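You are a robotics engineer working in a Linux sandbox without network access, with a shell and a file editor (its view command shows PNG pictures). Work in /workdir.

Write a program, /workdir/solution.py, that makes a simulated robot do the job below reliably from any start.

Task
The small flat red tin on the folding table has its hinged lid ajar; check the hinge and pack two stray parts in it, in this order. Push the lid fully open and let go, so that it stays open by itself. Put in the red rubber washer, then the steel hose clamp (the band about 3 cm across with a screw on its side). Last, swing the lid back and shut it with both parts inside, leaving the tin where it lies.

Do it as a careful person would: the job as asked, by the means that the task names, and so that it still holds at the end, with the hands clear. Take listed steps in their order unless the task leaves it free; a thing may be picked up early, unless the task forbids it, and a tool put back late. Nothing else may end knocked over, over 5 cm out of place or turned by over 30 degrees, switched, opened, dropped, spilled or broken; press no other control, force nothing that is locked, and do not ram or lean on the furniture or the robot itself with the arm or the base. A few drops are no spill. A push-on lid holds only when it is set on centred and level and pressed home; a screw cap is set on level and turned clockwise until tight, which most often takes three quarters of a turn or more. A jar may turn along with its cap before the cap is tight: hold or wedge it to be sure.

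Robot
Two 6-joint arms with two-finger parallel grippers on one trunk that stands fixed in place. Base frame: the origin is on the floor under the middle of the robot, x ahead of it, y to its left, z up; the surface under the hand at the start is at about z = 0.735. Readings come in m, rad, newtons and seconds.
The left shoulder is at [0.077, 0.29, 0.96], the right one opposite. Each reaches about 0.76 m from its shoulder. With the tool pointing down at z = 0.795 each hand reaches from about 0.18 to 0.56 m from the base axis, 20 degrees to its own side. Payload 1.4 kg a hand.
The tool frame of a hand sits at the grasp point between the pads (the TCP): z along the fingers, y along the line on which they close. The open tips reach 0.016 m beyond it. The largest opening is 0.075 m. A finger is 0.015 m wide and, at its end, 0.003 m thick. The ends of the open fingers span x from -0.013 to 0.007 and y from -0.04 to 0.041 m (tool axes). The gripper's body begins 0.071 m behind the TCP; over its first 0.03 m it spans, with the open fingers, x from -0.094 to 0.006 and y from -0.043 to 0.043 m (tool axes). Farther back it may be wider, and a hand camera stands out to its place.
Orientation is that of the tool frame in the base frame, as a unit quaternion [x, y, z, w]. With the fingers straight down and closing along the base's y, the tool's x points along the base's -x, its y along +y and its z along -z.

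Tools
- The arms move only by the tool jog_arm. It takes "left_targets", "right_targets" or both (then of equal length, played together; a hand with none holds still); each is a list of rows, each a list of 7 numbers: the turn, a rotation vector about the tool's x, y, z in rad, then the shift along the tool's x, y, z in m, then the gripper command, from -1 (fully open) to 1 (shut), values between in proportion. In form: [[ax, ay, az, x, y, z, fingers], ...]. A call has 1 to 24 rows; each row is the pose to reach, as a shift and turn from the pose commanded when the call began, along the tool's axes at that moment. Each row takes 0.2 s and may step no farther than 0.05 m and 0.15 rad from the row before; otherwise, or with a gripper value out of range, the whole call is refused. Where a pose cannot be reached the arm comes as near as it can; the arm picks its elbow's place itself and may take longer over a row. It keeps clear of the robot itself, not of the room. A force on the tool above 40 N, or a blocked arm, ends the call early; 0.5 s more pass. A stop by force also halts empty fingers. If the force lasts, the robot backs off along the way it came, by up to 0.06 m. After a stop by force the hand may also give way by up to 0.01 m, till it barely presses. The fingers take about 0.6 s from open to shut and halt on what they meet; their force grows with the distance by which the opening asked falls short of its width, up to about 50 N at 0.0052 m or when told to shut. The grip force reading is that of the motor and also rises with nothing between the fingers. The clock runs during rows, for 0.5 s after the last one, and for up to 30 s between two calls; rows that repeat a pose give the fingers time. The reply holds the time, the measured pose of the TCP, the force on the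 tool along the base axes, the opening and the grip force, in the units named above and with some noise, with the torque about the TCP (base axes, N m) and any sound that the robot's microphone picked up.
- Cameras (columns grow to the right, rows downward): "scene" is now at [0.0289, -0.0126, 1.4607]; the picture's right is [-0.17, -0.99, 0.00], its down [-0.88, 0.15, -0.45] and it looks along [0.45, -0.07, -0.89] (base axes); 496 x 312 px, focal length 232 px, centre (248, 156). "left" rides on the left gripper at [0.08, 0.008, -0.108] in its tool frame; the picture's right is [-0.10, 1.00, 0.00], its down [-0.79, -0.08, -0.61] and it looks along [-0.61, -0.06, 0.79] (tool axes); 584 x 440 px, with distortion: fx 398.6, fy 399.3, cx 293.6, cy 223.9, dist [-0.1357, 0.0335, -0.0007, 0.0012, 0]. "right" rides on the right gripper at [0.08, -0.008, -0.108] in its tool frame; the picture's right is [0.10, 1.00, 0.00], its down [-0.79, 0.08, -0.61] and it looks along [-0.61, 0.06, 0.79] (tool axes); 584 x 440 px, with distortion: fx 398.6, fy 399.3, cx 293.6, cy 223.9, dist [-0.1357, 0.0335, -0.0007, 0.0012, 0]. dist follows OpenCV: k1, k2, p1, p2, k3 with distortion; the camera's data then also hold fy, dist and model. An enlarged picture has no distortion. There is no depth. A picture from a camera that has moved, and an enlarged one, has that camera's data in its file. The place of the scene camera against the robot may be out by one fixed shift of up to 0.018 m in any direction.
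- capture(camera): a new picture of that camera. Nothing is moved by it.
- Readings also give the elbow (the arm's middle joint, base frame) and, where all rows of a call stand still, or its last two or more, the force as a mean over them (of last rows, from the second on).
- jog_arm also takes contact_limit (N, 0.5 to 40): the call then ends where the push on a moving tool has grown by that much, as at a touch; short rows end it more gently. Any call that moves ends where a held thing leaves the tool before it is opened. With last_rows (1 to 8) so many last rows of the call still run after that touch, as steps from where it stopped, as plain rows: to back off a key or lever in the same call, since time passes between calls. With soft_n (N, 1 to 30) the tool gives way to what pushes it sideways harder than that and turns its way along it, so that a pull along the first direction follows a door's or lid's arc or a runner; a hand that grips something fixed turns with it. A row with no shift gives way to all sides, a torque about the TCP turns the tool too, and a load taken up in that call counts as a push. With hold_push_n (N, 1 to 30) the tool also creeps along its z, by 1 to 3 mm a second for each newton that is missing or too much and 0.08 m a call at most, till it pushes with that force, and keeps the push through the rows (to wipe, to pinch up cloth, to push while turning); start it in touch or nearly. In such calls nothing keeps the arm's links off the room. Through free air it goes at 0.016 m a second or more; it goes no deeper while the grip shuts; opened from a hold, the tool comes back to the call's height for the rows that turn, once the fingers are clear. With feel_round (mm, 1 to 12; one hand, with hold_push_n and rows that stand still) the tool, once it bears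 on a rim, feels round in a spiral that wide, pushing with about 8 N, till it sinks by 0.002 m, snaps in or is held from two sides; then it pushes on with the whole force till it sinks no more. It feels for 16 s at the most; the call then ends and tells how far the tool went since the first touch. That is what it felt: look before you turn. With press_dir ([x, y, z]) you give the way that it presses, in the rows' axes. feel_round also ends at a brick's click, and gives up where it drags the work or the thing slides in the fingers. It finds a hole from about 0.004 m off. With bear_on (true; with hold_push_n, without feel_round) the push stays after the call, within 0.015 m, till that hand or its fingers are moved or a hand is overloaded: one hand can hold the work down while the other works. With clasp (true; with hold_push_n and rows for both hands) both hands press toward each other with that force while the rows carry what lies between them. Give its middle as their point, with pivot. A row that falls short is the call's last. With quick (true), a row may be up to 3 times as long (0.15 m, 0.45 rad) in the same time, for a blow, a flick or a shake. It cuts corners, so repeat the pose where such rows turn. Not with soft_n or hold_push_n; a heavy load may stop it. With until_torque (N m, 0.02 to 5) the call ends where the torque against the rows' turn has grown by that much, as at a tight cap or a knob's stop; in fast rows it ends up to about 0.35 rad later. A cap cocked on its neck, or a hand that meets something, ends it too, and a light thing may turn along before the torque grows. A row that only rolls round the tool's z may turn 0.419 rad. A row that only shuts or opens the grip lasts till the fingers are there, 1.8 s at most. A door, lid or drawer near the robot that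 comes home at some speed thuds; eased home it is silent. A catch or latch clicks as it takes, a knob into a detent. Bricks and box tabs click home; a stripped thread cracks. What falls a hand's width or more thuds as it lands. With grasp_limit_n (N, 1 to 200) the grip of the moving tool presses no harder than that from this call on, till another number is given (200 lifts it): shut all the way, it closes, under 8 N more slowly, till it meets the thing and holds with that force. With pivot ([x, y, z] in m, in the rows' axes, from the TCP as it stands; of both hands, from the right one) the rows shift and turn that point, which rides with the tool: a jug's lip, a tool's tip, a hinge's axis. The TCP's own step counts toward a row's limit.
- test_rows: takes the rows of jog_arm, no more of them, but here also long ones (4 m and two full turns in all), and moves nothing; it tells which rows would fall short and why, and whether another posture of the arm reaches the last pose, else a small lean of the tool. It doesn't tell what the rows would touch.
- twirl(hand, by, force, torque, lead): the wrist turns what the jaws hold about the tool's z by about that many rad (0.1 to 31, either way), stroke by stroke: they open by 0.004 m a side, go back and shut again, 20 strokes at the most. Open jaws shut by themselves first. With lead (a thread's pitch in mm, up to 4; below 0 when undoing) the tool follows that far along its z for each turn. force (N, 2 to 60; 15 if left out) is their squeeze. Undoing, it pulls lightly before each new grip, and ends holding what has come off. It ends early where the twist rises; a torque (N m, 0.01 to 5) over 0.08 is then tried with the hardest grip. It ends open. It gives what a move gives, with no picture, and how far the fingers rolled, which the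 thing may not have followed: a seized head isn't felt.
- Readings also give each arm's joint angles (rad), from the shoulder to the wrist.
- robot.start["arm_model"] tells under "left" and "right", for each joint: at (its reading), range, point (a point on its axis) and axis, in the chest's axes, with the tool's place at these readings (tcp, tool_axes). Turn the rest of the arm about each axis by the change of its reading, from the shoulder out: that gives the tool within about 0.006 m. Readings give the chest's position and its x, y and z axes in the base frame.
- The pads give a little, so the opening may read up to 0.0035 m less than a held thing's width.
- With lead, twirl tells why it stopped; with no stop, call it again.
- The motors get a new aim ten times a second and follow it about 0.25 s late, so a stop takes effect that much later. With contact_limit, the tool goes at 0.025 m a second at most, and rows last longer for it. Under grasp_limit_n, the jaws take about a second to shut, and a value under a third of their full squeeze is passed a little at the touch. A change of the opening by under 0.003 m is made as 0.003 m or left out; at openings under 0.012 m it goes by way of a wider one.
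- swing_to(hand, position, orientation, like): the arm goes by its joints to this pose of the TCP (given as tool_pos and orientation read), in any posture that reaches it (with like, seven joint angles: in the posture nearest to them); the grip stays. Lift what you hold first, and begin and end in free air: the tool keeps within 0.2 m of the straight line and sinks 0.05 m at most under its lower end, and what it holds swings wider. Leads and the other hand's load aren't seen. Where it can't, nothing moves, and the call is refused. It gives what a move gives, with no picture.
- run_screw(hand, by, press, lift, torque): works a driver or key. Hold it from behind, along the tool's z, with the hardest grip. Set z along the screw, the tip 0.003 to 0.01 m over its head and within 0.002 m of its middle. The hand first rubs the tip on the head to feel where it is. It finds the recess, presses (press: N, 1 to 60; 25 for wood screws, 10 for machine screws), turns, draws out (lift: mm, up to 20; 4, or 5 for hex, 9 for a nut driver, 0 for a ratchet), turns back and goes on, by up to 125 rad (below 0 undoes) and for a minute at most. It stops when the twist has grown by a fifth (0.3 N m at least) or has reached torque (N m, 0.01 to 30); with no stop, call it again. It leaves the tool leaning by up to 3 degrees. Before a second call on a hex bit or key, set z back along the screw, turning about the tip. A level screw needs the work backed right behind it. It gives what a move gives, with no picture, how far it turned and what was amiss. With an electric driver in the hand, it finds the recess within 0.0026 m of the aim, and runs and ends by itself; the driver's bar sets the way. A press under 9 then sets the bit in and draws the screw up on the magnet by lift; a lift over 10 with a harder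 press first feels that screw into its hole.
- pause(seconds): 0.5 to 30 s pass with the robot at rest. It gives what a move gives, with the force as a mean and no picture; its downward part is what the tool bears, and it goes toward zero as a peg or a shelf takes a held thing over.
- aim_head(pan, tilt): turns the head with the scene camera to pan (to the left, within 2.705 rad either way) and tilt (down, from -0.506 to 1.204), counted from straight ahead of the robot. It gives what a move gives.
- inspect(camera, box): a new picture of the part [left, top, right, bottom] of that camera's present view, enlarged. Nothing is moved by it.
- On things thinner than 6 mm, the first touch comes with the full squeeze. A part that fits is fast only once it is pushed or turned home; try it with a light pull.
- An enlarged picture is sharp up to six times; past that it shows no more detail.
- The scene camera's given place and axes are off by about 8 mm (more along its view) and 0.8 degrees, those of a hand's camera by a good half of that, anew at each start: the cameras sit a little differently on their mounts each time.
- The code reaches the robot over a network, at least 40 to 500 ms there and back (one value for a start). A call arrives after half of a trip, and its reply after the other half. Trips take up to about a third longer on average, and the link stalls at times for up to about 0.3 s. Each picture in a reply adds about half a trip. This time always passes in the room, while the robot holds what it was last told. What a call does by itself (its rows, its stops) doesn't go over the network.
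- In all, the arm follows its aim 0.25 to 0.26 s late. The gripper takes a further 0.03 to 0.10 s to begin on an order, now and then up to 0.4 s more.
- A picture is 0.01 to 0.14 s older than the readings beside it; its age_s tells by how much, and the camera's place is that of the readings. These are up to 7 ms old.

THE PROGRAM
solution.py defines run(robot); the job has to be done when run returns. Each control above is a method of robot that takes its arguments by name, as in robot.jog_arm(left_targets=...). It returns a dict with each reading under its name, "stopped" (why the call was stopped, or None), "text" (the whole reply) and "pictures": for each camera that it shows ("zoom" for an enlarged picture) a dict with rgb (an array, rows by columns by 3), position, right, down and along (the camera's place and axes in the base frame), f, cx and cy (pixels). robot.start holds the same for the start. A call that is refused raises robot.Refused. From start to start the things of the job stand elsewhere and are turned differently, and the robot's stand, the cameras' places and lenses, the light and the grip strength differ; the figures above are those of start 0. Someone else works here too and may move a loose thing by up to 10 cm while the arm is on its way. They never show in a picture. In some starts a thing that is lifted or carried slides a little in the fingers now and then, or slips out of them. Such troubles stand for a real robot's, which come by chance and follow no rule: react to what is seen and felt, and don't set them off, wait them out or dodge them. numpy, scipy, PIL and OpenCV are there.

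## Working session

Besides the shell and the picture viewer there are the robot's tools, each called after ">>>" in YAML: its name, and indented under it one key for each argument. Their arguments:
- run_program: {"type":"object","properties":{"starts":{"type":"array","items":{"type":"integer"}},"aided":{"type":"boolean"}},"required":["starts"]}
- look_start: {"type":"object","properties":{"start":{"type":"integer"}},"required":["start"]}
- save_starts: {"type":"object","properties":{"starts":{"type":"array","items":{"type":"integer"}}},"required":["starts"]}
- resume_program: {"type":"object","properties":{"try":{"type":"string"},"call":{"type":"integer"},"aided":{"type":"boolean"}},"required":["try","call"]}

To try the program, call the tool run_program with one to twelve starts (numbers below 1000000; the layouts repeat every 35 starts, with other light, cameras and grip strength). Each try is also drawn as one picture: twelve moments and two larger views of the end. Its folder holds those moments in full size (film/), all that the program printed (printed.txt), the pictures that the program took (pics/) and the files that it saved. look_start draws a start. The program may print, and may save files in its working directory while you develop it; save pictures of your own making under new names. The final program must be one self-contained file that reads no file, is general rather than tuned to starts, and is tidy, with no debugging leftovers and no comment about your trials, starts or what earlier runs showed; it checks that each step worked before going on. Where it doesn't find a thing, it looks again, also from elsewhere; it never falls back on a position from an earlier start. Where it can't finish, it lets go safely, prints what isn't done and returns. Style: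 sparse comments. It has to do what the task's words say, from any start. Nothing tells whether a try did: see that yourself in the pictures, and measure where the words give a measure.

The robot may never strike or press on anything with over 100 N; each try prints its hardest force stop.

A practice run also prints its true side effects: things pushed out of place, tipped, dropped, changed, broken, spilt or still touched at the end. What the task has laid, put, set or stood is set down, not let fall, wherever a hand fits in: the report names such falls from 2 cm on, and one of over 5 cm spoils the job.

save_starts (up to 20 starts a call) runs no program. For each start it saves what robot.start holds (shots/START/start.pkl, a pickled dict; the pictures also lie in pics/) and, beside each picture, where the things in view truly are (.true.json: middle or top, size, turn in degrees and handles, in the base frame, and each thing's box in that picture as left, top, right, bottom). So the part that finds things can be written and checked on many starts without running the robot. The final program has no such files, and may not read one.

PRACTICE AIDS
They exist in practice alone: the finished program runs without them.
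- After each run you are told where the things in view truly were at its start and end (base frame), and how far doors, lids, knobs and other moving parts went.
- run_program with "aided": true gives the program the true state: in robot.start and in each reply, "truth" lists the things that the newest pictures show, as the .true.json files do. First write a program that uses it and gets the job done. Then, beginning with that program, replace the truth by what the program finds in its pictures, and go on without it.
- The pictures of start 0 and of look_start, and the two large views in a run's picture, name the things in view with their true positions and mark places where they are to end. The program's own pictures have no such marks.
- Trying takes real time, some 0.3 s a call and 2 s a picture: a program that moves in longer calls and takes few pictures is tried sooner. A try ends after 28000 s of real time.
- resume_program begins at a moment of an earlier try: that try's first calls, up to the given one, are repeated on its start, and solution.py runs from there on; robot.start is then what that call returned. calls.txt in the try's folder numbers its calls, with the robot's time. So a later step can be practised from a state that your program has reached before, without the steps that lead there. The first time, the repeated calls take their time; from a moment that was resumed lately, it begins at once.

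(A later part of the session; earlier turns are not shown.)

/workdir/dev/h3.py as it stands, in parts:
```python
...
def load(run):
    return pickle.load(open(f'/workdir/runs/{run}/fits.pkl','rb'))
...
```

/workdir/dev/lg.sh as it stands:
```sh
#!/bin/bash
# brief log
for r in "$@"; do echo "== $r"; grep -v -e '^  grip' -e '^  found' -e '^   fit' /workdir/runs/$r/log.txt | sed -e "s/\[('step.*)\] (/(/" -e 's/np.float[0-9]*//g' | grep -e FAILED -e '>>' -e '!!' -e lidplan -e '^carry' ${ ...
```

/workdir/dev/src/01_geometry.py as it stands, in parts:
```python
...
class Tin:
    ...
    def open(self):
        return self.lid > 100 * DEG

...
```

>>> run_program:
  starts: [140,141,142,143,144,145,146,147,148,149,150,151]
  aided: true

```text
start 140: the program ran to its end; ended at 662 s after 400 calls; force stops 0; side effects: none; picture: runs/031_start140/film.png
truly, at the start (base frame, m): red tin lid middle [0.51, -0.001, 0.781], turned to 44.7 degrees (shut 0.0, open 130.0); new washer middle [0.517, 0.119, 0.738], turned -90.0 degrees; hose clamp tin middle [0.509, -0.013, 0.744], turned -4.0 degrees; hose clamp middle [0.456, 0.061, 0.739], turned 143.0 degrees; rubber stopper middle [0.463, -0.149, 0.746], turned 0.0 degrees; rubber eraser block middle [0.465, -0.116, 0.747], turned -10.0 degrees; square key middle [0.486, -0.134, 0.742], turned -101.0 degrees; dark nut middle [0.498, -0.133, 0.741], turned 0.0 degrees; steel coupler middle [0.502, -0.152, 0.744], turned 0.0 degrees; left tool box latch middle [0.407, -0.435, 0.924], turned to 84.0 degrees (shut 0.0, open 100.0); brass slug middle [0.514, -0.135, 0.741], turned 0.0 degrees; green cap middle [0.474, -0.269, 0.744], turned 0.0 degrees; carpenter pencil middle [0.529, -0.125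, 0.741], turned -18.0 degrees; rubber washer middle [0.53, -0.15, 0.74], turned 0.0 degrees; flux brush middle [0.527, -0.095, 0.741], turned 3.0 degrees; large socket middle [0.549, -0.151, 0.748], turned 0.0 degrees
truly, at the end (base frame, m): red tin lid middle [0.535, 0.009, 0.755], turned to -0.0 degrees (shut 0.0, open 130.0); hose clamp tin middle [0.535, 0.009, 0.744], turned -10.0 degrees; left tool box latch middle [0.407, -0.435, 0.924], turned to 84.0 degrees (shut 0.0, open 100.0); parts dish middle [0.522, -0.415, 0.83], turned 1.0 degrees; bagged brass nuts middle [0.528, -0.472, 0.825], turned 1.0 degrees; green cap middle [0.474, -0.269, 0.744], turned 0.0 degrees; bagged slip washers middle [0.522, -0.531, 0.826], turned 6.0 degrees; pocket screwdriver middle [0.533, -0.257, 0.744], turned -4.0 degrees; fittings box middle [0.52, -0.5, 0.775], turned 0.0 degrees; rubber stopper middle [0.463, -0.149, 0.746], turned 0.0 degrees; steel spacer middle [0.547, -0.275, 0.741], turned 0.0 degrees; steel ferrule middle [0.545, -0.246, 0.742], turned 0.0 degrees; rubber eraser block middle [0.465, -0.116, 0.747], turned -10.0 degrees; steel coupler middle [0.502, -0.152, 0.744], turned 0.0 degrees; putty tub lid middle [0.638, -0.421, 0.841], turned 0.0 degrees; square key middle [0.486, -0.134, 0.742], turned -101.0 degrees
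truly, parts that move: red tin lid turns from 0 (shut) to 130 (open) degrees: 44.7 at the start, -0 to 130 on the way, -0 at the end; left tool box latch turns from 0 (shut) to 100 (open) degrees: 84 at the start, 84 to 84 on the way, 84 at the end; large roller wheel turns from 0 (shut) to 360 (open) degrees: 0.7 at the start, 0.7 to 0.8 on the way, 0.8 at the end
Backing off: the lid did not move
Backing off: the lid did not move
Backing off: the lid did not move
Backing off: the lid did not move
Backing off: the lid did not move
Backing off: the lid did not move
Backing off: row 1 steps farther than a row can; nothing moved
Backing off: the lid did not move
Backing off: row 1 steps farther than a row can; nothing moved
Backing off: the lid did not move
Not done: shut the lid
t 661 cpu 98 calls 399

start 141: the program ran to its end; ended at 350 s after 159 calls; force stops 0; side effects: none; picture: runs/031_start141/film.png
truly, at the start (base frame, m): red tin lid middle [0.354, 0.059, 0.781], turned to 44.7 degrees (shut 0.0, open 130.0); new washer middle [0.337, 0.216, 0.738], turned 34.0 degrees; hose clamp tin middle [0.355, 0.047, 0.744], turned 6.0 degrees; hose clamp middle [0.385, 0.238, 0.739], turned 29.0 degrees; rubber eraser block middle [0.365, -0.116, 0.747], turned -10.0 degrees; rubber stopper middle [0.363, -0.149, 0.746], turned 0.0 degrees; square key middle [0.386, -0.134, 0.742], turned -101.0 degrees; dark nut middle [0.398, -0.133, 0.741], turned 0.0 degrees; flux brush middle [0.427, -0.095, 0.741], turned 3.0 degrees; steel coupler middle [0.402, -0.152, 0.744], turned 0.0 degrees; carpenter pencil middle [0.429, -0.125, 0.741], turned -18.0 degrees; flapper chain middle [0.465, 0.138, 0.738], turned -90.0 degrees; bagged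 supply tube middle [0.545, 0.309, 0.745], turned -2.0 degrees; toilet flapper middle [0.538, 0.14, 0.754], turned -23.0 degrees; yellow pencil middle [0.512, -0.091, 0.744], turned -177.0 degrees; green cap middle [0.374, -0.269, 0.744], turned 0.0 degrees
truly, at the end (base frame, m): red tin lid middle [0.354, 0.048, 0.755], turned to -0.0 degrees (shut 0.0, open 130.0); hose clamp tin middle [0.354, 0.048, 0.744], turned 6.0 degrees; left tool box latch middle [0.307, -0.434, 0.924], turned to 84.0 degrees (shut 0.0, open 100.0); screw packet middle [0.419, -0.404, 0.825], turned 4.0 degrees; parts dish middle [0.422, -0.415, 0.83], turned 1.0 degrees; cotter pin middle [0.439, -0.43, 0.822], turned 13.0 degrees; bagged brass nuts middle [0.428, -0.472, 0.825], turned 1.0 degrees; torch tip box middle [0.423, -0.407, 0.778], turned 0.0 degrees; green cap middle [0.374, -0.269, 0.744], turned 0.0 degrees; bagged slip washers middle [0.422, -0.531, 0.826], turned 6.0 degrees; rivet sachet middle [0.537, -0.425, 0.845], turned -98.0 degrees; putty tub lid middle [0.538, -0.421, 0.841], turned 0.0 degrees; pocket screwdriver middle [0.433, -0.257, 0.744], turned -4.0 degrees; sealant can cap middle [0.53, -0.526, 0.908], turned 0.0 degrees; fittings box middle [0.42, -0.5, 0.775], turned 0.0 degrees; steel spacer middle [0.447, -0.275, 0.741], turned 0.0 degrees
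truly, parts that move: red tin lid turns from 0 (shut) to 130 (open) degrees: 44.7 at the start, -0 to 130 on the way, -0 at the end; left tool box latch turns from 0 (shut) to 100 (open) degrees: 84 at the start, 84 to 84 on the way, 84 at the end; large roller wheel turns from 0 (shut) to 360 (open) degrees: 0.7 at the start, 0.7 to 0.7 on the way, 0.7 at the end
Done: both parts are in the tin and its lid is shut.
t 349 cpu 60 calls 160

start 142: the program ran to its end; ended at 405 s after 205 calls; force stops 0; side effects: none; picture: runs/031_start142/film.png
truly, at the start (base frame, m): red tin lid middle [0.426, -0.123, 0.781], turned to 45.0 degrees (shut 0.0, open 130.0); new washer middle [0.371, -0.042, 0.738], turned -16.0 degrees; hose clamp tin middle [0.425, -0.134, 0.744], turned -5.0 degrees; hose clamp middle [0.481, 0.033, 0.739], turned 89.0 degrees; rubber eraser block middle [0.415, -0.216, 0.747], turned -10.0 degrees; rubber stopper middle [0.413, -0.249, 0.746], turned 0.0 degrees; square key middle [0.436, -0.234, 0.742], turned -101.0 degrees; dark nut middle [0.448, -0.233, 0.741], turned 0.0 degrees; steel coupler middle [0.452, -0.252, 0.744], turned 0.0 degrees; brass slug middle [0.464, -0.235, 0.741], turned 0.0 degrees; flux brush middle [0.477, -0.195, 0.741], turned 3.0 degrees; carpenter pencil middle [0.479, -0.225, 0.741], turned -18.0 degrees; rubber washer middle [0.48, -0.25, 0.74], turned 0.0 degrees; large socket middle [0.499, -0.251, 0.748], turned 0.0 degrees; green cap middle [0.424, -0.369, 0.744], turned 0.0 degrees; pocket screwdriver middle [0.483, -0.357, 0.744], turned -4.0 degrees
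truly, at the end (base frame, m): red tin lid middle [0.43, -0.132, 0.755], turned to -0.0 degrees (shut 0.0, open 130.0); hose clamp tin middle [0.43, -0.132, 0.744], turned -5.0 degrees; left tool box latch middle [0.357, -0.535, 0.924], turned to 84.0 degrees (shut 0.0, open 100.0); green cap middle [0.424, -0.369, 0.744], turned 0.0 degrees; rubber stopper middle [0.413, -0.249, 0.746], turned 0.0 degrees; parts dish middle [0.472, -0.515, 0.83], turned 1.0 degrees; rubber eraser block middle [0.415, -0.216, 0.747], turned -10.0 degrees; pocket screwdriver middle [0.483, -0.357, 0.744], turned -4.0 degrees; steel coupler middle [0.452, -0.252, 0.744], turned 0.0 degrees; square key middle [0.436, -0.234, 0.742], turned -101.0 degrees; dark nut middle [0.448, -0.233, 0.741], turned 0.0 degrees; brass slug middle [0.464, -0.235, 0.741], turned 0.0 degrees; steel ferrule middle [0.495, -0.346, 0.742], turned 0.0 degrees; rubber washer middle [0.48, -0.25, 0.74], turned 0.0 degrees; steel spacer middle [0.497, -0.375, 0.741], turned 0.0 degrees; large socket middle [0.499, -0.251, 0.748], turned 0.0 degrees
truly, parts that move: red tin lid turns from 0 (shut) to 130 (open) degrees: 45 at the start, -0 to 130 on the way, -0 at the end; left tool box latch turns from 0 (shut) to 100 (open) degrees: 84 at the start, 84 to 84 on the way, 84 at the end; large roller wheel turns from 0 (shut) to 360 (open) degrees: 0.7 at the start, 0.7 to 0.7 on the way, 0.7 at the end
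Done: both parts are in the tin and its lid is shut.
t 404 cpu 64 calls 206

start 143: the program ran to its end; ended at 384 s after 194 calls; force stops 0; side effects: none; picture: runs/031_start143/film.png
truly, at the start (base frame, m): red tin lid middle [0.376, -0.073, 0.781], turned to 45.0 degrees (shut 0.0, open 130.0); new washer middle [0.367, 0.145, 0.738], turned -85.0 degrees; hose clamp tin middle [0.375, -0.084, 0.744], turned -5.0 degrees; hose clamp middle [0.356, -0.006, 0.739], turned 167.0 degrees; rubber stopper middle [0.363, -0.199, 0.746], turned 0.0 degrees; rubber eraser block middle [0.365, -0.166, 0.747], turned -10.0 degrees; steel coupler middle [0.402, -0.202, 0.744], turned 0.0 degrees; square key middle [0.386, -0.184, 0.742], turned -101.0 degrees; dark nut middle [0.398, -0.183, 0.741], turned 0.0 degrees; brass slug middle [0.414, -0.185, 0.741], turned 0.0 degrees; rubber washer middle [0.43, -0.2, 0.74], turned 0.0 degrees; large socket middle [0.449, -0.201, 0.748], turned 0.0 degrees; carpenter pencil middle [0.429, -0.175, 0.741], turned -18.0 degrees; flux brush middle [0.427, -0.145, 0.741], turned 3.0 degrees; green cap middle [0.374, -0.319, 0.744], turned 0.0 degrees; pocket screwdriver middle [0.433, -0.307, 0.744], turned -4.0 degrees
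truly, at the end (base frame, m): red tin lid middle [0.376, -0.083, 0.755], turned to -0.0 degrees (shut 0.0, open 130.0); hose clamp tin middle [0.376, -0.083, 0.744], turned -4.0 degrees; left tool box latch middle [0.307, -0.485, 0.924], turned to 84.0 degrees (shut 0.0, open 100.0); screw packet middle [0.419, -0.454, 0.825], turned 4.0 degrees; parts dish middle [0.422, -0.465, 0.83], turned 1.0 degrees; cotter pin middle [0.439, -0.48, 0.822], turned 13.0 degrees; green cap middle [0.374, -0.319, 0.744], turned 0.0 degrees; bagged brass nuts middle [0.428, -0.522, 0.825], turned 1.0 degrees; pocket screwdriver middle [0.433, -0.307, 0.744], turned -4.0 degrees; rubber stopper middle [0.363, -0.199, 0.746], turned 0.0 degrees; steel spacer middle [0.447, -0.325, 0.741], turned 0.0 degrees; steel ferrule middle [0.445, -0.296, 0.742], turned 0.0 degrees; steel coupler middle [0.402, -0.202, 0.744], turned 0.0 degrees; rivet sachet middle [0.537, -0.475, 0.845], turned -98.0 degrees; putty tub lid middle [0.538, -0.471, 0.841], turned 0.0 degrees; rubber eraser block middle [0.365, -0.166, 0.747], turned -10.0 degrees
truly, parts that move: red tin lid turns from 0 (shut) to 130 (open) degrees: 45 at the start, -0 to 130 on the way, -0 at the end; left tool box latch turns from 0 (shut) to 100 (open) degrees: 84 at the start, 84 to 84 on the way, 84 at the end; large roller wheel turns from 0 (shut) to 360 (open) degrees: 0.7 at the start, 0.7 to 0.7 on the way, 0.7 at the end
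Done: both parts are in the tin and its lid is shut.
t 383 cpu 94 calls 195

start 144: the program ran to its end; ended at 368 s after 178 calls; force stops 0; side effects: none; picture: runs/031_start144/film.png
truly, at the start (base frame, m): red tin lid middle [0.371, -0.038, 0.781], turned to 44.7 degrees (shut 0.0, open 130.0); new washer middle [0.279, 0.127, 0.738], turned 88.0 degrees; hose clamp tin middle [0.363, -0.03, 0.744], turned -136.0 degrees; hose clamp middle [0.31, 0.165, 0.739], turned -169.0 degrees; rubber eraser block middle [0.365, -0.166, 0.747], turned -10.0 degrees; rubber stopper middle [0.363, -0.199, 0.746], turned 0.0 degrees; square key middle [0.386, -0.184, 0.742], turned -101.0 degrees; dark nut middle [0.398, -0.183, 0.741], turned 0.0 degrees; steel coupler middle [0.402, -0.202, 0.744], turned 0.0 degrees; brass slug middle [0.414, -0.185, 0.741], turned 0.0 degrees; flux brush middle [0.427, -0.145, 0.741], turned 3.0 degrees; carpenter pencil middle [0.429, -0.175, 0.741], turned -18.0 degrees; large socket middle [0.449, -0.201, 0.748], turned 0.0 degrees; rubber washer middle [0.43, -0.2, 0.74], turned 0.0 degrees; yellow pencil middle [0.512, -0.141, 0.744], turned -177.0 degrees; pocket screwdriver middle [0.433, -0.307, 0.744], turned -4.0 degrees
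truly, at the end (base frame, m): red tin lid middle [0.363, -0.031, 0.755], turned to -0.0 degrees (shut 0.0, open 130.0); new washer middle [0.381, -0.018, 0.742], turned 72.0 degrees; hose clamp tin middle [0.363, -0.031, 0.744], turned -136.0 degrees; hose clamp middle [0.336, -0.039, 0.743], turned 150.0 degrees; left tool box latch middle [0.307, -0.485, 0.924], turned to 84.0 degrees (shut 0.0, open 100.0); screw packet middle [0.419, -0.454, 0.825], turned 4.0 degrees; parts dish middle [0.422, -0.465, 0.83], turned 1.0 degrees; cotter pin middle [0.439, -0.48, 0.822], turned 13.0 degrees; green cap middle [0.374, -0.319, 0.744], turned 0.0 degrees; bagged brass nuts middle [0.428, -0.522, 0.825], turned 1.0 degrees; pocket screwdriver middle [0.433, -0.307, 0.744], turned -4.0 degrees; rubber stopper middle [0.363, -0.199, 0.746], turned 0.0 degrees; steel spacer middle [0.447, -0.325, 0.741], turned 0.0 degrees; steel ferrule middle [0.445, -0.296, 0.742], turned 0.0 degrees; steel coupler middle [0.402, -0.202, 0.744], turned 0.0 degrees; rivet sachet middle [0.537, -0.475, 0.845], turned -98.0 degrees
truly, parts that move: red tin lid turns from 0 (shut) to 130 (open) degrees: 44.7 at the start, -0 to 130 on the way, -0 at the end; left tool box latch turns from 0 (shut) to 100 (open) degrees: 84 at the start, 84 to 84 on the way, 84 at the end; large roller wheel turns from 0 (shut) to 360 (open) degrees: 0.7 at the start, 0.7 to 0.7 on the way, 0.7 at the end
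Backing off: the washer is not where it was
Done: both parts are in the tin and its lid is shut.
t 367 cpu 64 calls 179

start 145: the program ran to its end; ended at 314 s after 165 calls; force stops 0; side effects: none; picture: runs/031_start145/film.png
truly, at the start (base frame, m): red tin lid middle [0.426, -0.123, 0.781], turned to 45.0 degrees (shut 0.0, open 130.0); new washer middle [0.408, -0.016, 0.738], turned -22.0 degrees; hose clamp tin middle [0.425, -0.134, 0.744], turned -5.0 degrees; hose clamp middle [0.37, 0.154, 0.739], turned -93.0 degrees; rubber stopper middle [0.413, -0.249, 0.746], turned 0.0 degrees; green cap middle [0.424, -0.369, 0.744], turned 0.0 degrees; rubber eraser block middle [0.415, -0.216, 0.747], turned -10.0 degrees; steel coupler middle [0.452, -0.252, 0.744], turned 0.0 degrees; square key middle [0.436, -0.234, 0.742], turned -101.0 degrees; dark nut middle [0.448, -0.233, 0.741], turned 0.0 degrees; pocket screwdriver middle [0.483, -0.357, 0.744], turned -4.0 degrees; brass slug middle [0.464, -0.235, 0.741], turned 0.0 degrees; rubber washer middle [0.48, -0.25, 0.74], turned 0.0 degrees; large socket middle [0.499, -0.251, 0.748], turned 0.0 degrees; steel ferrule middle [0.495, -0.346, 0.742], turned 0.0 degrees; carpenter pencil middle [0.479, -0.225, 0.741], turned -18.0 degrees
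truly, at the end (base frame, m): red tin lid middle [0.425, -0.134, 0.755], turned to -0.0 degrees (shut 0.0, open 130.0); new washer middle [0.402, -0.134, 0.742], turned -25.0 degrees; hose clamp tin middle [0.425, -0.134, 0.744], turned -5.0 degrees; hose clamp middle [0.453, -0.143, 0.743], turned -157.0 degrees; left tool box latch middle [0.357, -0.535, 0.924], turned to 84.0 degrees (shut 0.0, open 100.0); green cap middle [0.424, -0.369, 0.744], turned 0.0 degrees; rubber stopper middle [0.413, -0.249, 0.746], turned 0.0 degrees; parts dish middle [0.472, -0.515, 0.83], turned 1.0 degrees; rubber eraser block middle [0.415, -0.216, 0.747], turned -10.0 degrees; pocket screwdriver middle [0.483, -0.357, 0.744], turned -4.0 degrees; steel coupler middle [0.452, -0.252, 0.744], turned 0.0 degrees; square key middle [0.436, -0.234, 0.742], turned -101.0 degrees; dark nut middle [0.448, -0.233, 0.741], turned 0.0 degrees; brass slug middle [0.464, -0.235, 0.741], turned 0.0 degrees; steel ferrule middle [0.495, -0.346, 0.742], turned 0.0 degrees; steel spacer middle [0.497, -0.375, 0.741], turned 0.0 degrees
truly, parts that move: red tin lid turns from 0 (shut) to 130 (open) degrees: 45 at the start, -0 to 130 on the way, -0 at the end; left tool box latch turns from 0 (shut) to 100 (open) degrees: 84 at the start, 84 to 84 on the way, 84 at the end; large roller wheel turns from 0 (shut) to 360 (open) degrees: 0.7 at the start, 0.7 to 0.7 on the way, 0.7 at the end
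Done: both parts are in the tin and its lid is shut.
t 314 cpu 58 calls 166

start 146: the program ran to its end; ended at 315 s after 170 calls; force stops 0; side effects: none; picture: runs/031_start146/film.png
truly, at the start (base frame, m): red tin lid middle [0.401, -0.094, 0.781], turned to 44.7 degrees (shut 0.0, open 130.0); new washer middle [0.295, -0.003, 0.738], turned 70.0 degrees; hose clamp tin middle [0.403, -0.105, 0.744], turned 9.0 degrees; hose clamp middle [0.313, 0.045, 0.739], turned -112.0 degrees; rubber eraser block middle [0.365, -0.216, 0.747], turned -10.0 degrees; rubber stopper middle [0.363, -0.249, 0.746], turned 0.0 degrees; square key middle [0.386, -0.234, 0.742], turned -101.0 degrees; steel coupler middle [0.402, -0.252, 0.744], turned 0.0 degrees; dark nut middle [0.398, -0.233, 0.741], turned 0.0 degrees; brass slug middle [0.414, -0.235, 0.741], turned 0.0 degrees; carpenter pencil middle [0.429, -0.225, 0.741], turned -18.0 degrees; flux brush middle [0.427, -0.195, 0.741], turned 3.0 degrees; rubber washer middle [0.43, -0.25, 0.74], turned 0.0 degrees; large socket middle [0.449, -0.251, 0.748], turned 0.0 degrees; green cap middle [0.374, -0.369, 0.744], turned 0.0 degrees; pocket screwdriver middle [0.433, -0.357, 0.744], turned -4.0 degrees
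truly, at the end (base frame, m): red tin lid middle [0.404, -0.104, 0.755], turned to -0.0 degrees (shut 0.0, open 130.0); new washer middle [0.382, -0.118, 0.742], turned 58.0 degrees; hose clamp tin middle [0.404, -0.104, 0.744], turned 9.0 degrees; hose clamp middle [0.431, -0.099, 0.743], turned -81.0 degrees; left tool box latch middle [0.307, -0.535, 0.924], turned to 84.0 degrees (shut 0.0, open 100.0); screw packet middle [0.419, -0.504, 0.825], turned 4.0 degrees; green cap middle [0.374, -0.369, 0.744], turned 0.0 degrees; bright nut middle [0.362, -0.389, 0.741], turned 0.0 degrees; parts dish middle [0.422, -0.515, 0.83], turned 1.0 degrees; rubber stopper middle [0.363, -0.249, 0.746], turned 0.0 degrees; pocket screwdriver middle [0.433, -0.357, 0.744], turned -4.0 degrees; rubber eraser block middle [0.365, -0.216, 0.747], turned -10.0 degrees; steel coupler middle [0.402, -0.252, 0.744], turned 0.0 degrees; square key middle [0.386, -0.234, 0.742], turned -101.0 degrees; cotter pin middle [0.439, -0.53, 0.822], turned 13.0 degrees; dark nut middle [0.398, -0.233, 0.741], turned 0.0 degrees
truly, parts that move: red tin lid turns from 0 (shut) to 130 (open) degrees: 44.7 at the start, -0 to 130 on the way, -0 at the end; left tool box latch turns from 0 (shut) to 100 (open) degrees: 84 at the start, 84 to 84 on the way, 84 at the end; large roller wheel turns from 0 (shut) to 360 (open) degrees: 0.7 at the start, 0.7 to 0.7 on the way, 0.7 at the end
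Done: both parts are in the tin and its lid is shut.
t 315 cpu 58 calls 171

start 147: the program ran to its end; ended at 315 s after 170 calls; force stops 0; side effects: none; picture: runs/031_start147/film.png
truly, at the start (base frame, m): red tin lid middle [0.359, -0.032, 0.781], turned to 44.7 degrees (shut 0.0, open 130.0); new washer middle [0.458, 0.085, 0.738], turned 49.0 degrees; hose clamp tin middle [0.349, -0.026, 0.744], turned -119.0 degrees; hose clamp middle [0.463, 0.131, 0.739], turned -36.0 degrees; rubber eraser block middle [0.415, -0.166, 0.747], turned -10.0 degrees; rubber stopper middle [0.413, -0.199, 0.746], turned 0.0 degrees; square key middle [0.436, -0.184, 0.742], turned -101.0 degrees; dark nut middle [0.448, -0.183, 0.741], turned 0.0 degrees; flux brush middle [0.477, -0.145, 0.741], turned 3.0 degrees; brass slug middle [0.464, -0.185, 0.741], turned 0.0 degrees; flapper chain middle [0.515, 0.088, 0.738], turned -90.0 degrees; carpenter pencil middle [0.479, -0.175, 0.741], turned -18.0 degrees; rubber washer middle [0.48, -0.2, 0.74], turned 0.0 degrees; large socket middle [0.499, -0.201, 0.748], turned 0.0 degrees; toilet flapper middle [0.588, 0.09, 0.754], turned -23.0 degrees; green cap middle [0.424, -0.319, 0.744], turned 0.0 degrees
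truly, at the end (base frame, m): red tin lid middle [0.348, -0.027, 0.755], turned to -0.0 degrees (shut 0.0, open 130.0); new washer middle [0.363, -0.009, 0.742], turned 45.0 degrees; hose clamp tin middle [0.348, -0.027, 0.744], turned -119.0 degrees; hose clamp middle [0.331, -0.047, 0.743], turned -86.0 degrees; left tool box latch middle [0.357, -0.484, 0.924], turned to 84.0 degrees (shut 0.0, open 100.0); parts dish middle [0.472, -0.465, 0.83], turned 1.0 degrees; green cap middle [0.424, -0.319, 0.744], turned 0.0 degrees; cotter pin middle [0.489, -0.48, 0.822], turned 13.0 degrees; pocket screwdriver middle [0.483, -0.307, 0.744], turned -4.0 degrees; bagged brass nuts middle [0.478, -0.522, 0.825], turned 1.0 degrees; rubber stopper middle [0.413, -0.199, 0.746], turned 0.0 degrees; rubber eraser block middle [0.415, -0.166, 0.747], turned -10.0 degrees; steel coupler middle [0.452, -0.202, 0.744], turned 0.0 degrees; steel ferrule middle [0.495, -0.296, 0.742], turned 0.0 degrees; steel spacer middle [0.497, -0.325, 0.741], turned 0.0 degrees; square key middle [0.436, -0.184, 0.742], turned -101.0 degrees
truly, parts that move: red tin lid turns from 0 (shut) to 130 (open) degrees: 44.7 at the start, -0 to 130 on the way, -0 at the end; large roller wheel turns from 0 (shut) to 360 (open) degrees: 0.7 at the start, 0.7 to 0.7 on the way, 0.7 at the end; left tool box latch turns from 0 (shut) to 100 (open) degrees: 84 at the start, 84 to 84 on the way, 84 at the end
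Backing off: the washer is not where it was
Done: both parts are in the tin and its lid is shut.
t 315 cpu 62 calls 171

start 148: the program ran to its end; ended at 373 s after 175 calls; force stops 0; side effects: none; picture: runs/031_start148/film.png
truly, at the start (base frame, m): red tin lid middle [0.446, -0.047, 0.781], turned to 44.7 degrees (shut 0.0, open 130.0); new washer middle [0.314, 0.222, 0.738], turned 16.0 degrees; hose clamp tin middle [0.447, -0.059, 0.744], turned 5.0 degrees; hose clamp middle [0.454, 0.121, 0.739], turned 66.0 degrees; rubber eraser block middle [0.415, -0.166, 0.747], turned -10.0 degrees; rubber stopper middle [0.413, -0.199, 0.746], turned 0.0 degrees; square key middle [0.436, -0.184, 0.742], turned -101.0 degrees; dark nut middle [0.448, -0.183, 0.741], turned 0.0 degrees; steel coupler middle [0.452, -0.202, 0.744], turned 0.0 degrees; brass slug middle [0.464, -0.185, 0.741], turned 0.0 degrees; flux brush middle [0.477, -0.145, 0.741], turned 3.0 degrees; carpenter pencil middle [0.479, -0.175, 0.741], turned -18.0 degrees; rubber washer middle [0.48, -0.2, 0.74], turned 0.0 degrees; flapper chain middle [0.515, 0.088, 0.738], turned -90.0 degrees; large socket middle [0.499, -0.201, 0.748], turned 0.0 degrees; green cap middle [0.424, -0.319, 0.744], turned 0.0 degrees
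truly, at the end (base frame, m): red tin lid middle [0.448, -0.059, 0.755], turned to -0.0 degrees (shut 0.0, open 130.0); new washer middle [0.424, -0.075, 0.742], turned -15.0 degrees; hose clamp tin middle [0.448, -0.059, 0.744], turned 6.0 degrees; hose clamp middle [0.472, -0.05, 0.743], turned 93.0 degrees; left tool box latch middle [0.357, -0.485, 0.924], turned to 84.0 degrees (shut 0.0, open 100.0); parts dish middle [0.472, -0.465, 0.83], turned 1.0 degrees; green cap middle [0.424, -0.319, 0.744], turned 0.0 degrees; bagged brass nuts middle [0.478, -0.522, 0.825], turned 1.0 degrees; pocket screwdriver middle [0.483, -0.307, 0.744], turned -4.0 degrees; rubber stopper middle [0.413, -0.199, 0.746], turned 0.0 degrees; steel spacer middle [0.497, -0.325, 0.741], turned 0.0 degrees; steel ferrule middle [0.495, -0.296, 0.742], turned 0.0 degrees; steel coupler middle [0.452, -0.202, 0.744], turned 0.0 degrees; rubber eraser block middle [0.415, -0.166, 0.747], turned -10.0 degrees; square key middle [0.436, -0.184, 0.742], turned -101.0 degrees; dark nut middle [0.448, -0.183, 0.741], turned 0.0 degrees
truly, parts that move: red tin lid turns from 0 (shut) to 130 (open) degrees: 44.7 at the start, -0 to 130 on the way, -0 at the end; large roller wheel turns from 0 (shut) to 360 (open) degrees: 0.7 at the start, 0.7 to 0.7 on the way, 0.7 at the end; left tool box latch turns from 0 (shut) to 100 (open) degrees: 84 at the start, 84 to 84 on the way, 84 at the end
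Backing off: the left arm did not get through (stopped in row 1 (left hand): the held thing left the tool; the commanded pose is now the measured one)
Done: both parts are in the tin and its lid is shut.
t 372 cpu 59 calls 176

start 149: the program ran to its end; ended at 323 s after 167 calls; force stops 0; side effects: none; picture: runs/031_start149/film.png
truly, at the start (base frame, m): red tin lid middle [0.462, -0.022, 0.781], turned to 44.7 degrees (shut 0.0, open 130.0); new washer middle [0.397, 0.109, 0.738], turned 175.0 degrees; hose clamp tin middle [0.458, -0.033, 0.744], turned -19.0 degrees; hose clamp middle [0.314, 0.132, 0.739], turned -39.0 degrees; rubber eraser block middle [0.415, -0.166, 0.747], turned -10.0 degrees; rubber stopper middle [0.413, -0.199, 0.746], turned 0.0 degrees; square key middle [0.436, -0.184, 0.742], turned -101.0 degrees; dark nut middle [0.448, -0.183, 0.741], turned 0.0 degrees; steel coupler middle [0.452, -0.202, 0.744], turned 0.0 degrees; brass slug middle [0.464, -0.185, 0.741], turned 0.0 degrees; flux brush middle [0.477, -0.145, 0.741], turned 3.0 degrees; carpenter pencil middle [0.479, -0.175, 0.741], turned -18.0 degrees; rubber washer middle [0.48, -0.2, 0.74], turned 0.0 degrees; large socket middle [0.499, -0.201, 0.748], turned 0.0 degrees; green cap middle [0.424, -0.319, 0.744], turned 0.0 degrees; flapper chain middle [0.515, 0.088, 0.738], turned -90.0 degrees
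truly, at the end (base frame, m): red tin lid middle [0.458, -0.032, 0.755], turned to -0.0 degrees (shut 0.0, open 130.0); new washer middle [0.441, -0.019, 0.742], turned 166.0 degrees; hose clamp tin middle [0.458, -0.032, 0.744], turned -19.0 degrees; hose clamp middle [0.478, -0.052, 0.743], turned -112.0 degrees; left tool box latch middle [0.357, -0.485, 0.924], turned to 84.0 degrees (shut 0.0, open 100.0); parts dish middle [0.472, -0.465, 0.83], turned 1.0 degrees; green cap middle [0.424, -0.319, 0.744], turned 0.0 degrees; bagged brass nuts middle [0.478, -0.522, 0.825], turned 1.0 degrees; pocket screwdriver middle [0.483, -0.307, 0.744], turned -4.0 degrees; rubber stopper middle [0.413, -0.199, 0.746], turned 0.0 degrees; steel spacer middle [0.497, -0.325, 0.741], turned 0.0 degrees; steel ferrule middle [0.495, -0.296, 0.742], turned 0.0 degrees; steel coupler middle [0.452, -0.202, 0.744], turned 0.0 degrees; rubber eraser block middle [0.415, -0.166, 0.747], turned -10.0 degrees; square key middle [0.436, -0.184, 0.742], turned -101.0 degrees; dark nut middle [0.448, -0.183, 0.741], turned 0.0 degrees
truly, parts that move: red tin lid turns from 0 (shut) to 130 (open) degrees: 44.7 at the start, -0 to 130 on the way, -0 at the end; left tool box latch turns from 0 (shut) to 100 (open) degrees: 84 at the start, 84 to 84 on the way, 84 at the end; large roller wheel turns from 0 (shut) to 360 (open) degrees: 0.7 at the start, 0.7 to 0.7 on the way, 0.7 at the end
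Done: both parts are in the tin and its lid is shut.
t 323 cpu 59 calls 168

start 150: the program ran to its end; ended at 188 s after 103 calls; force stops 0; side effects: none; picture: runs/031_start150/film.png
truly, at the start (base frame, m): red tin lid middle [0.338, -0.044, 0.781], turned to 44.7 degrees (shut 0.0, open 130.0); new washer middle [0.295, 0.074, 0.738], turned -18.0 degrees; hose clamp tin middle [0.331, -0.035, 0.744], turned -142.0 degrees; hose clamp middle [0.368, 0.132, 0.739], turned -64.0 degrees; rubber eraser block middle [0.365, -0.166, 0.747], turned -10.0 degrees; rubber stopper middle [0.363, -0.199, 0.746], turned 0.0 degrees; square key middle [0.386, -0.184, 0.742], turned -101.0 degrees; dark nut middle [0.398, -0.183, 0.741], turned 0.0 degrees; steel coupler middle [0.402, -0.202, 0.744], turned 0.0 degrees; brass slug middle [0.414, -0.185, 0.741], turned 0.0 degrees; flux brush middle [0.427, -0.145, 0.741], turned 3.0 degrees; carpenter pencil middle [0.429, -0.175, 0.741], turned -18.0 degrees; rubber washer middle [0.43, -0.2, 0.74], turned 0.0 degrees; large socket middle [0.449, -0.201, 0.748], turned 0.0 degrees; flapper chain middle [0.465, 0.088, 0.738], turned -90.0 degrees; yellow pencil middle [0.512, -0.141, 0.744], turned -177.0 degrees
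truly, at the end (base frame, m): red tin lid middle [0.335, -0.039, 0.781], turned to 43.9 degrees (shut 0.0, open 130.0); new washer middle [0.295, 0.074, 0.738], turned -18.0 degrees; hose clamp tin middle [0.328, -0.031, 0.744], turned -139.0 degrees; hose clamp middle [0.368, 0.132, 0.739], turned -64.0 degrees; flapper chain middle [0.465, 0.088, 0.738], turned -90.0 degrees; toilet flapper middle [0.538, 0.09, 0.754], turned -23.0 degrees; large roller wheel middle [0.553, 0.044, 0.747], turned to 0.7 degrees (shut 0.0, open 360.0); rubber eraser block middle [0.365, -0.166, 0.747], turned -10.0 degrees; midget wrench pouch middle [0.555, -0.075, 0.738], turned -1.0 degrees; square key middle [0.386, -0.184, 0.742], turned -101.0 degrees; carpenter pencil middle [0.429, -0.175, 0.741], turned -18.0 degrees; dark nut middle [0.398, -0.183, 0.741], turned 0.0 degrees; brass slug middle [0.414, -0.185, 0.741], turned 0.0 degrees; spline roller middle [0.612, -0.022, 0.747], turned -48.0 degrees; rubber stopper middle [0.363, -0.199, 0.746], turned 0.0 degrees; steel coupler middle [0.402, -0.202, 0.744], turned 0.0 degrees
truly, parts that move: red tin lid turns from 0 (shut) to 130 (open) degrees: 44.7 at the start, 43.9 to 44.7 on the way, 43.9 at the end; left tool box latch turns from 0 (shut) to 100 (open) degrees: 84 at the start, 84 to 84 on the way, 84 at the end; large roller wheel turns from 0 (shut) to 360 (open) degrees: 0.7 at the start, 0.7 to 0.7 on the way, 0.7 at the end
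Backing off: the right arm did not get through (it fell short)
Backing off: the right arm did not get through (it fell short)
Backing off: the right arm did not get through (it fell short)
Backing off: the right arm did not get through (it fell short)
Backing off: the right arm did not get through (it fell short)
Backing off: the right arm did not get through (it fell short)
Backing off: the right arm did not get through (it fell short)
Backing off: the right arm did not get through (it fell short)
Backing off: the right arm did not get through (it fell short)
Backing off: the right arm did not get through (it fell short)
Not done: open the lid, put in the washer, put in the hose clamp, shut the lid
t 188 cpu 48 calls 104

start 151: the program ran to its end; ended at 329 s after 176 calls; force stops 0; side effects: none; picture: runs/031_start151/film.png
truly, at the start (base frame, m): red tin lid middle [0.375, 0.031, 0.781], turned to 44.6 degrees (shut 0.0, open 130.0); new washer middle [0.316, 0.156, 0.738], turned 169.0 degrees; hose clamp tin middle [0.367, 0.023, 0.744], turned -46.0 degrees; hose clamp middle [0.34, 0.211, 0.739], turned 131.0 degrees; left tool box latch middle [0.357, -0.435, 0.924], turned to 84.0 degrees (shut 0.0, open 100.0); parts dish middle [0.472, -0.415, 0.83], turned 1.0 degrees; flapper chain middle [0.515, 0.138, 0.738], turned -90.0 degrees; green cap middle [0.424, -0.269, 0.744], turned 0.0 degrees; tool box middle [0.527, -0.583, 0.834], turned -90.0 degrees; rivet sachet middle [0.587, -0.425, 0.845], turned -98.0 degrees; putty tub lid middle [0.588, -0.421, 0.841], turned 0.0 degrees; toilet flapper middle [0.588, 0.14, 0.754], turned -23.0 degrees; pocket screwdriver middle [0.483, -0.257, 0.744], turned -4.0 degrees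; bagged supply tube middle [0.596, 0.309, 0.745], turned -2.0 degrees; sealant can middle [0.58, -0.527, 0.826], turned 0.0 degrees; seal sachet middle [0.617, -0.425, 0.846], turned -99.0 degrees
truly, at the end (base frame, m): red tin lid middle [0.368, 0.024, 0.755], turned to -0.0 degrees (shut 0.0, open 130.0); new washer middle [0.352, 0.043, 0.742], turned 155.0 degrees; hose clamp tin middle [0.368, 0.024, 0.744], turned -47.0 degrees; hose clamp middle [0.386, 0.008, 0.743], turned 50.0 degrees; left tool box latch middle [0.357, -0.435, 0.924], turned to 84.0 degrees (shut 0.0, open 100.0); parts dish middle [0.472, -0.415, 0.83], turned 1.0 degrees; bagged brass nuts middle [0.478, -0.472, 0.825], turned 1.0 degrees; green cap middle [0.424, -0.269, 0.744], turned 0.0 degrees; bagged slip washers middle [0.472, -0.531, 0.826], turned 6.0 degrees; pocket screwdriver middle [0.483, -0.257, 0.744], turned -4.0 degrees; fittings box middle [0.47, -0.5, 0.775], turned 0.0 degrees; rivet sachet middle [0.587, -0.425, 0.845], turned -98.0 degrees; steel spacer middle [0.497, -0.275, 0.741], turned 0.0 degrees; putty tub lid middle [0.588, -0.421, 0.841], turned 0.0 degrees; rubber stopper middle [0.413, -0.149, 0.746], turned 0.0 degrees; steel ferrule middle [0.495, -0.246, 0.742], turned 0.0 degrees
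truly, parts that move: red tin lid turns from 0 (shut) to 130 (open) degrees: 44.6 at the start, -0 to 130 on the way, -0 at the end; left tool box latch turns from 0 (shut) to 100 (open) degrees: 84 at the start, 84 to 84 on the way, 84 at the end; large roller wheel turns from 0 (shut) to 360 (open) degrees: 0.7 at the start, 0.7 to 0.7 on the way, 0.7 at the end
Backing off: the hose clamp is not where it was
Done: both parts are in the tin and its lid is shut.
t 328 cpu 64 calls 177
```

```bash
cd /workdir; grep -v -e '^  grip' -e '^  found' runs/031_start140/log.txt | sed -e "s/\[('step.*)\] (/(/" -e 's/np.float[0-9]*//g' | awk '/lidplan 5[0-9]->0/{p=1} p' | cut -c1-150 | head -40
```

```text
(no output)
```

```bash
cd /workdir; grep -v -e '^  grip' -e '^  found' -e '^   fit' runs/031_start150/log.txt | sed -e 's/np.float[0-9]*//g' | cut -c1-330 | head -16; echo; EXTRA='press\|close look\|grip' dev/lg.sh 031_start148; grep -e '^  grip' runs/031_start148/log.txt
```

```text
check t=30 call 18 (0.3463 -0.0376 yaw -142.5 lid 44.3) TRUE (0.3310 -0.0350 yaw -142.3 lid 44.7) n [ -38 -108    3] t0 h [-131 -110    4] t0
check t=54 call 30 (0.3374 -0.0367 yaw -142.6 lid 44.6) TRUE (0.3310 -0.0350 yaw -142.3 lid 44.7) n [ -38 -108    3] t0 h [-131 -110    4] t0
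check t=54 call 31 (0.3375 -0.0367 yaw -142.5 lid 44.5) TRUE (0.3310 -0.0350 yaw -142.3 lid 44.7) n [ -38 -108    3] t0 h [-131 -110    4] t0
lidplan 45->130 c2.2 P r [ -8 295] lean10@  -6 x@  91 H l [-52 -33] lean40@-160 x@ -69
  settle left 40 [[2.4, 0.8, -0.4], [-1.0, -0.4, -1.7], [1.1, -1.5, -0.5], [-3.5, 0.6, -0.3], [-0.1, 0.1, 0.5]]
  press left 4.5 [ 0.1  2.  -2. ] (0.3310 -0.0350 yaw -142.3 lid 44.7) n [ -38 -108    3] t0 h [-131 -110    4] t0
  !! call 49 right hand out of reach, approached as far as the arm can: row 4 (row 4: the arm would meet the other arm; short by 0.005 m and 0.0 rad)
  >> tin moved [1.  2.  0.5] call 49 ['line_up', 'travel', 'follow', 'follow', 'jog']
  >> holder moved [-0.8 -1.1 -0.4] call 49
FAILED 49 Failed('the right arm did not get through (it fell short)') [('step', 1379), ('swing_lid', 1282), ('push_lid', 1257), ('line_up', 762), ('travel', 818), ('follow', 1503), ('follow', 725)] (0.3320 -0.0330 yaw -141.9 lid 44.4) n [ -37 -107    3] t0 h [-130 -108    4] t0
  >> tin moved [-2.   0.   1.6] call 52 ['back_off', 'glide', 'follow', 'follow', 'jog']
check t=115 call 56 (0.3363 -0.0346 yaw -140.7 lid 44.0) TRUE (0.3300 -0.0320 yaw -140.3 lid 44.2) n [ -41 -104    3] t0 h [-134 -102    4] t0
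lidplan 44->130 c2.2 P r [ -3 173] lean13@ -29 x@  75 H l [-50 -33] lean40@-164 x@ -74
  settle left 65 [[-0.4, 0.9, -2.7], [0.8, -0.2, -3.2], [-1.7, 0.0, -2.0], [-0.3, 0.1, -1.8], [-0.5, -0.6, 1.9]]
  press left 4.5 [ 3.1  1.  -1.8] (0.3300 -0.0320 yaw -140.3 lid 44.2) n [ -41 -104    3] t0 h [-134 -102    4] t0
  !! call 74 right hand out of reach, approached as far as the arm can: row 4 (row 4: the arm would meet the other arm; short by 0.02 m and 0.017 rad)

== 031_start148
lidplan 44->130 c2.5 P r [-11   0] lean37@ -71 x@-175 H l [-56 -34] lean45@ 154 x@  64
  press left 4.5 [ 0.1  0.7 -1.9] (0.4470 -0.0590 yaw 5.1 lid 44.7) n [-107  292    3] t0 h [ 23 179   4] t0
carry washer c1.0 left z [ 0.17 -0.3  -0.94] y [0.87 0.5  0.  ] [ 1. -0.  0.] to [-24.  -8.   4.]
  close look washer [((0.86), [-4.0, 3.0])]
  press left 1.6 [-4.2  1.7 -2.3] (0.4470 -0.0590 yaw 5.1 lid 130.0) n [-107  292    3] t0 h [ 23 179   4] t0
  !! stopped 89 stopped in row 1 (left hand): the held thing left the tool; the commanded pose is now the measured one
FAILED 89 Failed('the left arm did not get through (stopped in row 1 (left hand): the held thing left the tool; the commanded pose is now the measured one)') (0.4470 -0.0590 yaw 5.1 lid 130.
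carry hose clamp c2.0 left z [-0.12 -0.32 -0.94] y [ 0.94 -0.34  0.  ] [0.98 0.17 0.  ] to [24.  2.  4.]
  close look hose clamp [((0.8), [-1.0, 0.0]), ((0.52), [-0.5, 2.0])]
  press left 1.6 [-0.7 -0.3 -0.1] (0.4470 -0.0590 yaw 5.1 lid 130.0) n [-25 -14   7] t0 h [ 23 179   4] t0
lidplan 130->55 c1.3 P l [-26  17] lean40@  75 x@-118 H r [-48 -32] lean40@-161 x@ -71
  press right 4.5 [-0.6  1.2 -1.2] (0.4480 -0.0590 yaw 5.1 lid 130.0) n [-25 -14   7] t0 h [25  7  9] t0
lidplan 55->0 c0.0 P r [0 0] lean27@-131 x@-134 H -
  press right 4.0 [ 0.8 -0.   0.2] (0.4480 -0.0590 yaw 5.7 lid -0.0) n [-25 -14   7] t0 h [25  7  8] t0
  grip left (0,) 0.0 38.4
  grip right (0,) 0.0 38.4
  grip left (0.039,) 0.0391 0.0
  grip left (0,) 0.0183 14.8
  grip left (0.047,) 0.0468 0.0
  grip left (0,) 0.0232 15.6
  grip left (0.035199999999999995,) 0.0353 0.0
  grip right (0,) 0.0 38.2
  grip left (0,) 0.0 7.9
  grip right (0,) 0.0 37.9
```

```bash
cd /workdir; grep -v -e '^  grip' -e '^  found' runs/031_start140/log.txt | sed -e "s/\[('step.*)\] (/(/" -e 's/np.float[0-9]*//g' | awk '/^carry hose/{n++} n>=1' | cut -c1-170 | grep -v -e 'close look' | sed -n 8,60p; sed -n 80,92p runs/031_start148/calls.txt | tr '\n' ';'; python - <<'E'
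import pickle
M=pickle.load(open('/workdir/runs/031_start148/moves.pkl','rb'))
print([(m['call'],m['who'][-3:],len(m['path'])) for m in M if 80<m['call']<94])
E
```

```text
   fit scene [0.86, 0.86] (0.5045 -0.0112 yaw -4.1 lid 44.3)
check t=89 call 60 (0.5045 -0.0112 yaw -4.1 lid 44.3) TRUE (0.5090 -0.0130 yaw -4.0 lid 44.7) n [ -1 132   3] t0 h [-115   72    4] t0
lidplan 44->130 c3.8 P r [-6 39] lean19@-118 x@ 132 H l [-53 -34] lean48@ 171 x@  81
   fit left [0.91] (0.5065 -0.0106 yaw -3.6 lid 44.3)
  press left 4.5 [-1.1 -0.2 -2.5] (0.5090 -0.0130 yaw -4.0 lid 44.7) n [ -1 132   3] t0 h [-115   72    4] t0
   fit right [0.87] (0.5044 -0.0105 yaw -4.1 lid 43.8)
  settle right 77 [[-3.7, -1.0, -4.2], [-1.7, 0.0, -1.9], [1.9, 0.2, 1.2], [2.4, 0.9, 0.9], [0.1, -0.4, -0.6]]
   fit scene [0.97, 0.97] (0.5042 -0.0106 yaw -4.1 lid 129.7)
check t=166 call 93 (0.5042 -0.0106 yaw -4.1 lid 129.7) TRUE (0.5090 -0.0130 yaw -4.0 lid 130.0) n [ -1 132   3] t0 h [-115   72    4] t0
   fit scene [0.96, 0.96] (0.5043 -0.0108 yaw -4.1 lid 129.7)
check t=166 call 94 (0.5043 -0.0108 yaw -4.1 lid 129.7) TRUE (0.5090 -0.0130 yaw -4.0 lid 130.0) n [ -1 132   3] t0 h [-115   72    4] t0
carry washer c1.5 left z [-0.   -0.34 -0.94] y [ 1. -0.  0.] [ 0.98 -0.17  0.  ] to [-24.   2.   4.]
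   fit left [0.0, 0.0] (0.5043 -0.0108 yaw -4.1 lid 129.7)
   fit scene [0.93, 0.93] (0.5044 -0.0108 yaw -4.0 lid 129.6)
  press left 1.6 [-2.9  1.2 -1. ] (0.5090 -0.0130 yaw -4.0 lid 130.0) n [ -1 132   3] t0 h [-115   72    4] t0
   fit left [0.92, 0.92] (0.5041 -0.0105 yaw -3.9 lid 130.0)
  >> tin moved [ 6. -1.  0.] call 117 ['pack', 'carry', 'g', 'set_opening', 'jog']
   fit scene [0.94, 0.94] (0.5084 -0.0112 yaw -3.7 lid 129.8)
check t=206 call 121 (0.5084 -0.0112 yaw -3.7 lid 129.8) TRUE (0.5150 -0.0140 yaw -4.0 lid 130.0) n [-31   3   7] t0 h [-121   73    4] t0
carry hose clamp c1.8 left z [ 0.38 -0.32 -0.87] y [0.64 0.77 0.  ] [0.94 0.34 0.  ] to [24. -8.  4.]
   fit left [1.0, 1.0] (0.5104 -0.0138 yaw -3.9 lid 129.4)
  press left 1.6 [-2.2  0.4 -0.7] (0.5150 -0.0140 yaw -4.0 lid 130.0) n [-31   3   7] t0 h [-121   73    4] t0
   fit left [0.86, 0.42] (0.5114 -0.0114 yaw -3.7 lid 129.9)
  settle left 138 [[0.8, -1.3, 2.5], [-0.5, 1.7, -3.5], [0.1, -0.0, -2.6], [-0.6, -0.0, -2.5], [-0.6, 1.5, -2.5]]
   fit scene [0.94, 0.94] (0.5097 -0.0116 yaw -3.6 lid 129.6)
check t=244 call 147 (0.5097 -0.0116 yaw -3.6 lid 129.6) TRUE (0.5150 -0.0140 yaw -4.0 lid 130.0) n [-31   3   7] t0 h [24 -5  8] t0
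lidplan 130->55 c0.7 P l [-13   0] lean39@  82 x@-104 H r [-40 -19] lean35@-133 x@ 165
   fit right [0.99, 0.99] (0.5094 -0.0119 yaw -3.6 lid 129.3)
  press right 4.5 [-0.1 -1.6 -1.5] (0.5150 -0.0140 yaw -4.0 lid 130.0) n [-31   3   7] t0 h [24 -5  8] t0
   fit left [0.99, 0.99] (0.5096 -0.0128 yaw -4.1 lid 129.7)
   fit scene [0.79, 0.65] (0.5097 -0.0123 yaw -3.8 lid 56.0)
   fit scene [0.74, 0.71, 0.68, 0.69, 0.63, 0.7] (0.5095 -0.0117 yaw -3.8 lid 56.1)
   fit scene [0.79, 0.79] (0.5099 -0.0120 yaw -3.8 lid 56.0)
check t=310 call 178 (0.5099 -0.0120 yaw -3.8 lid 56.0) TRUE (0.5150 -0.0140 yaw -4.0 lid 56.4) n [-31   3   7] t0 h [24 -5  8] t0
   fit scene [0.66, 0.78] (0.5099 -0.0120 yaw -3.8 lid 56.0)
   fit scene [0.7, 0.74, 0.73, 0.7, 0.59, 0.68] (0.5094 -0.0103 yaw -3.2 lid 0.7)
   fit scene [0.65, 0.65] (0.5066 -0.0105 yaw -3.6 lid 7.3)
check t=312 call 183 (0.5066 -0.0105 yaw -3.6 lid 7.3) TRUE (0.5150 -0.0140 yaw -4.0 lid 56.4) n [-31   3   7] t0 h [24 -5  8] t0
lidplan 7->0 c0.0 P l [0 0] lean35@-180 x@-129 H -
   fit left [0.62, 0.62] (0.5067 -0.0128 yaw -3.2 lid 10.1)
  >> tin moved [21.  22.  -4.6] call 187 ['go_in', 'glide', 'follow', 'follow', 'jog']
  settle left 187 [[-1.7, 3.8, -3.4], [3.4, -1.8, 2.5], [3.3, -1.0, 1.8], [-2.2, 1.8, -4.1], [-2.3, 1.4, -3.2]]
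  !! call 193 heard: thud
  press left 4.0 [-3.8  2.6 -4.9] (0.5360 0.0090 yaw -9.7 lid -0.0) n [-32   3   7] t0 h [23 -7  8] t0
   fit scene [0.8, 0.81] (0.5250 0.0024 yaw -9.7 lid 19.7)
check t=340 call 197 (0.5250 0.0024 yaw -9.7 lid 19.7) TRUE (0.5350 0.0090 yaw -9.7 lid -0.0) n [-31   3   7] t0 h [24 -7  8] t0
   fit scene [0.87, 0.8] (0.5308 0.0079 yaw -9.6 lid 10.1)
check t=340 call 198 (0.5308 0.0079 yaw -9.6 lid 10.1) TRUE (0.5350 0.0090 yaw -9.7 lid -0.0) n [-31   3   7] t0 h [24 -7  8] t0
lidplan 10->0 c0.0 P l [0 0] lean27@ 156 x@  70 H -
   fit left [0.0, 0.0] (0.5308 0.0079 yaw -9.6 lid 10.1)
   fit scene [0.0, 0.0] (0.5308 0.0079 yaw -9.6 lid 10.1)
   fit scene [0.0, 0.54, 0.54, 0.0, 0.0, 0.0] (0.5308 0.0079 yaw -9.6 lid 10.1)
  press left 4.0 [-0.6 -0.5 -2.4] (0.5360 0.0090 yaw -9.7 lid -0.0) n [-32   3   7] t0 h [23 -7  8] t0
80 170.0 s jog_arm;81 173.0 s jog_arm;82 178.6 s jog_arm;83 182.4 s jog_arm;84 182.8 s capture;85 184.3 s jog_arm;86 185.4 s jog_arm;87 186.4 s jog_arm;88 187.5 s jog_arm;89 189.5 s jog_arm;90 190.5 s jog_arm;91 192.4 s jog_arm;92 198.1 s jog_arm;[(83, ['step', 'pack', 'carry'], 38), (85, ['carry', 'go_in', 'glide'], 2), (86, ['settle', 'settle', 'glide'], 1), (87, ['settle', 'settle', 'glide'], 1), (88, ['settle', 'settle', 'glide'], 1), (89, ['settle', 'settle', 'glide'], 1), (90, ['retreat', 'back_off', 'glide'], 1), (91, ['retreat', 'back_off', 'glide'], 5), (93, ['run', 'retreat', 'travel'], 24)]
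```

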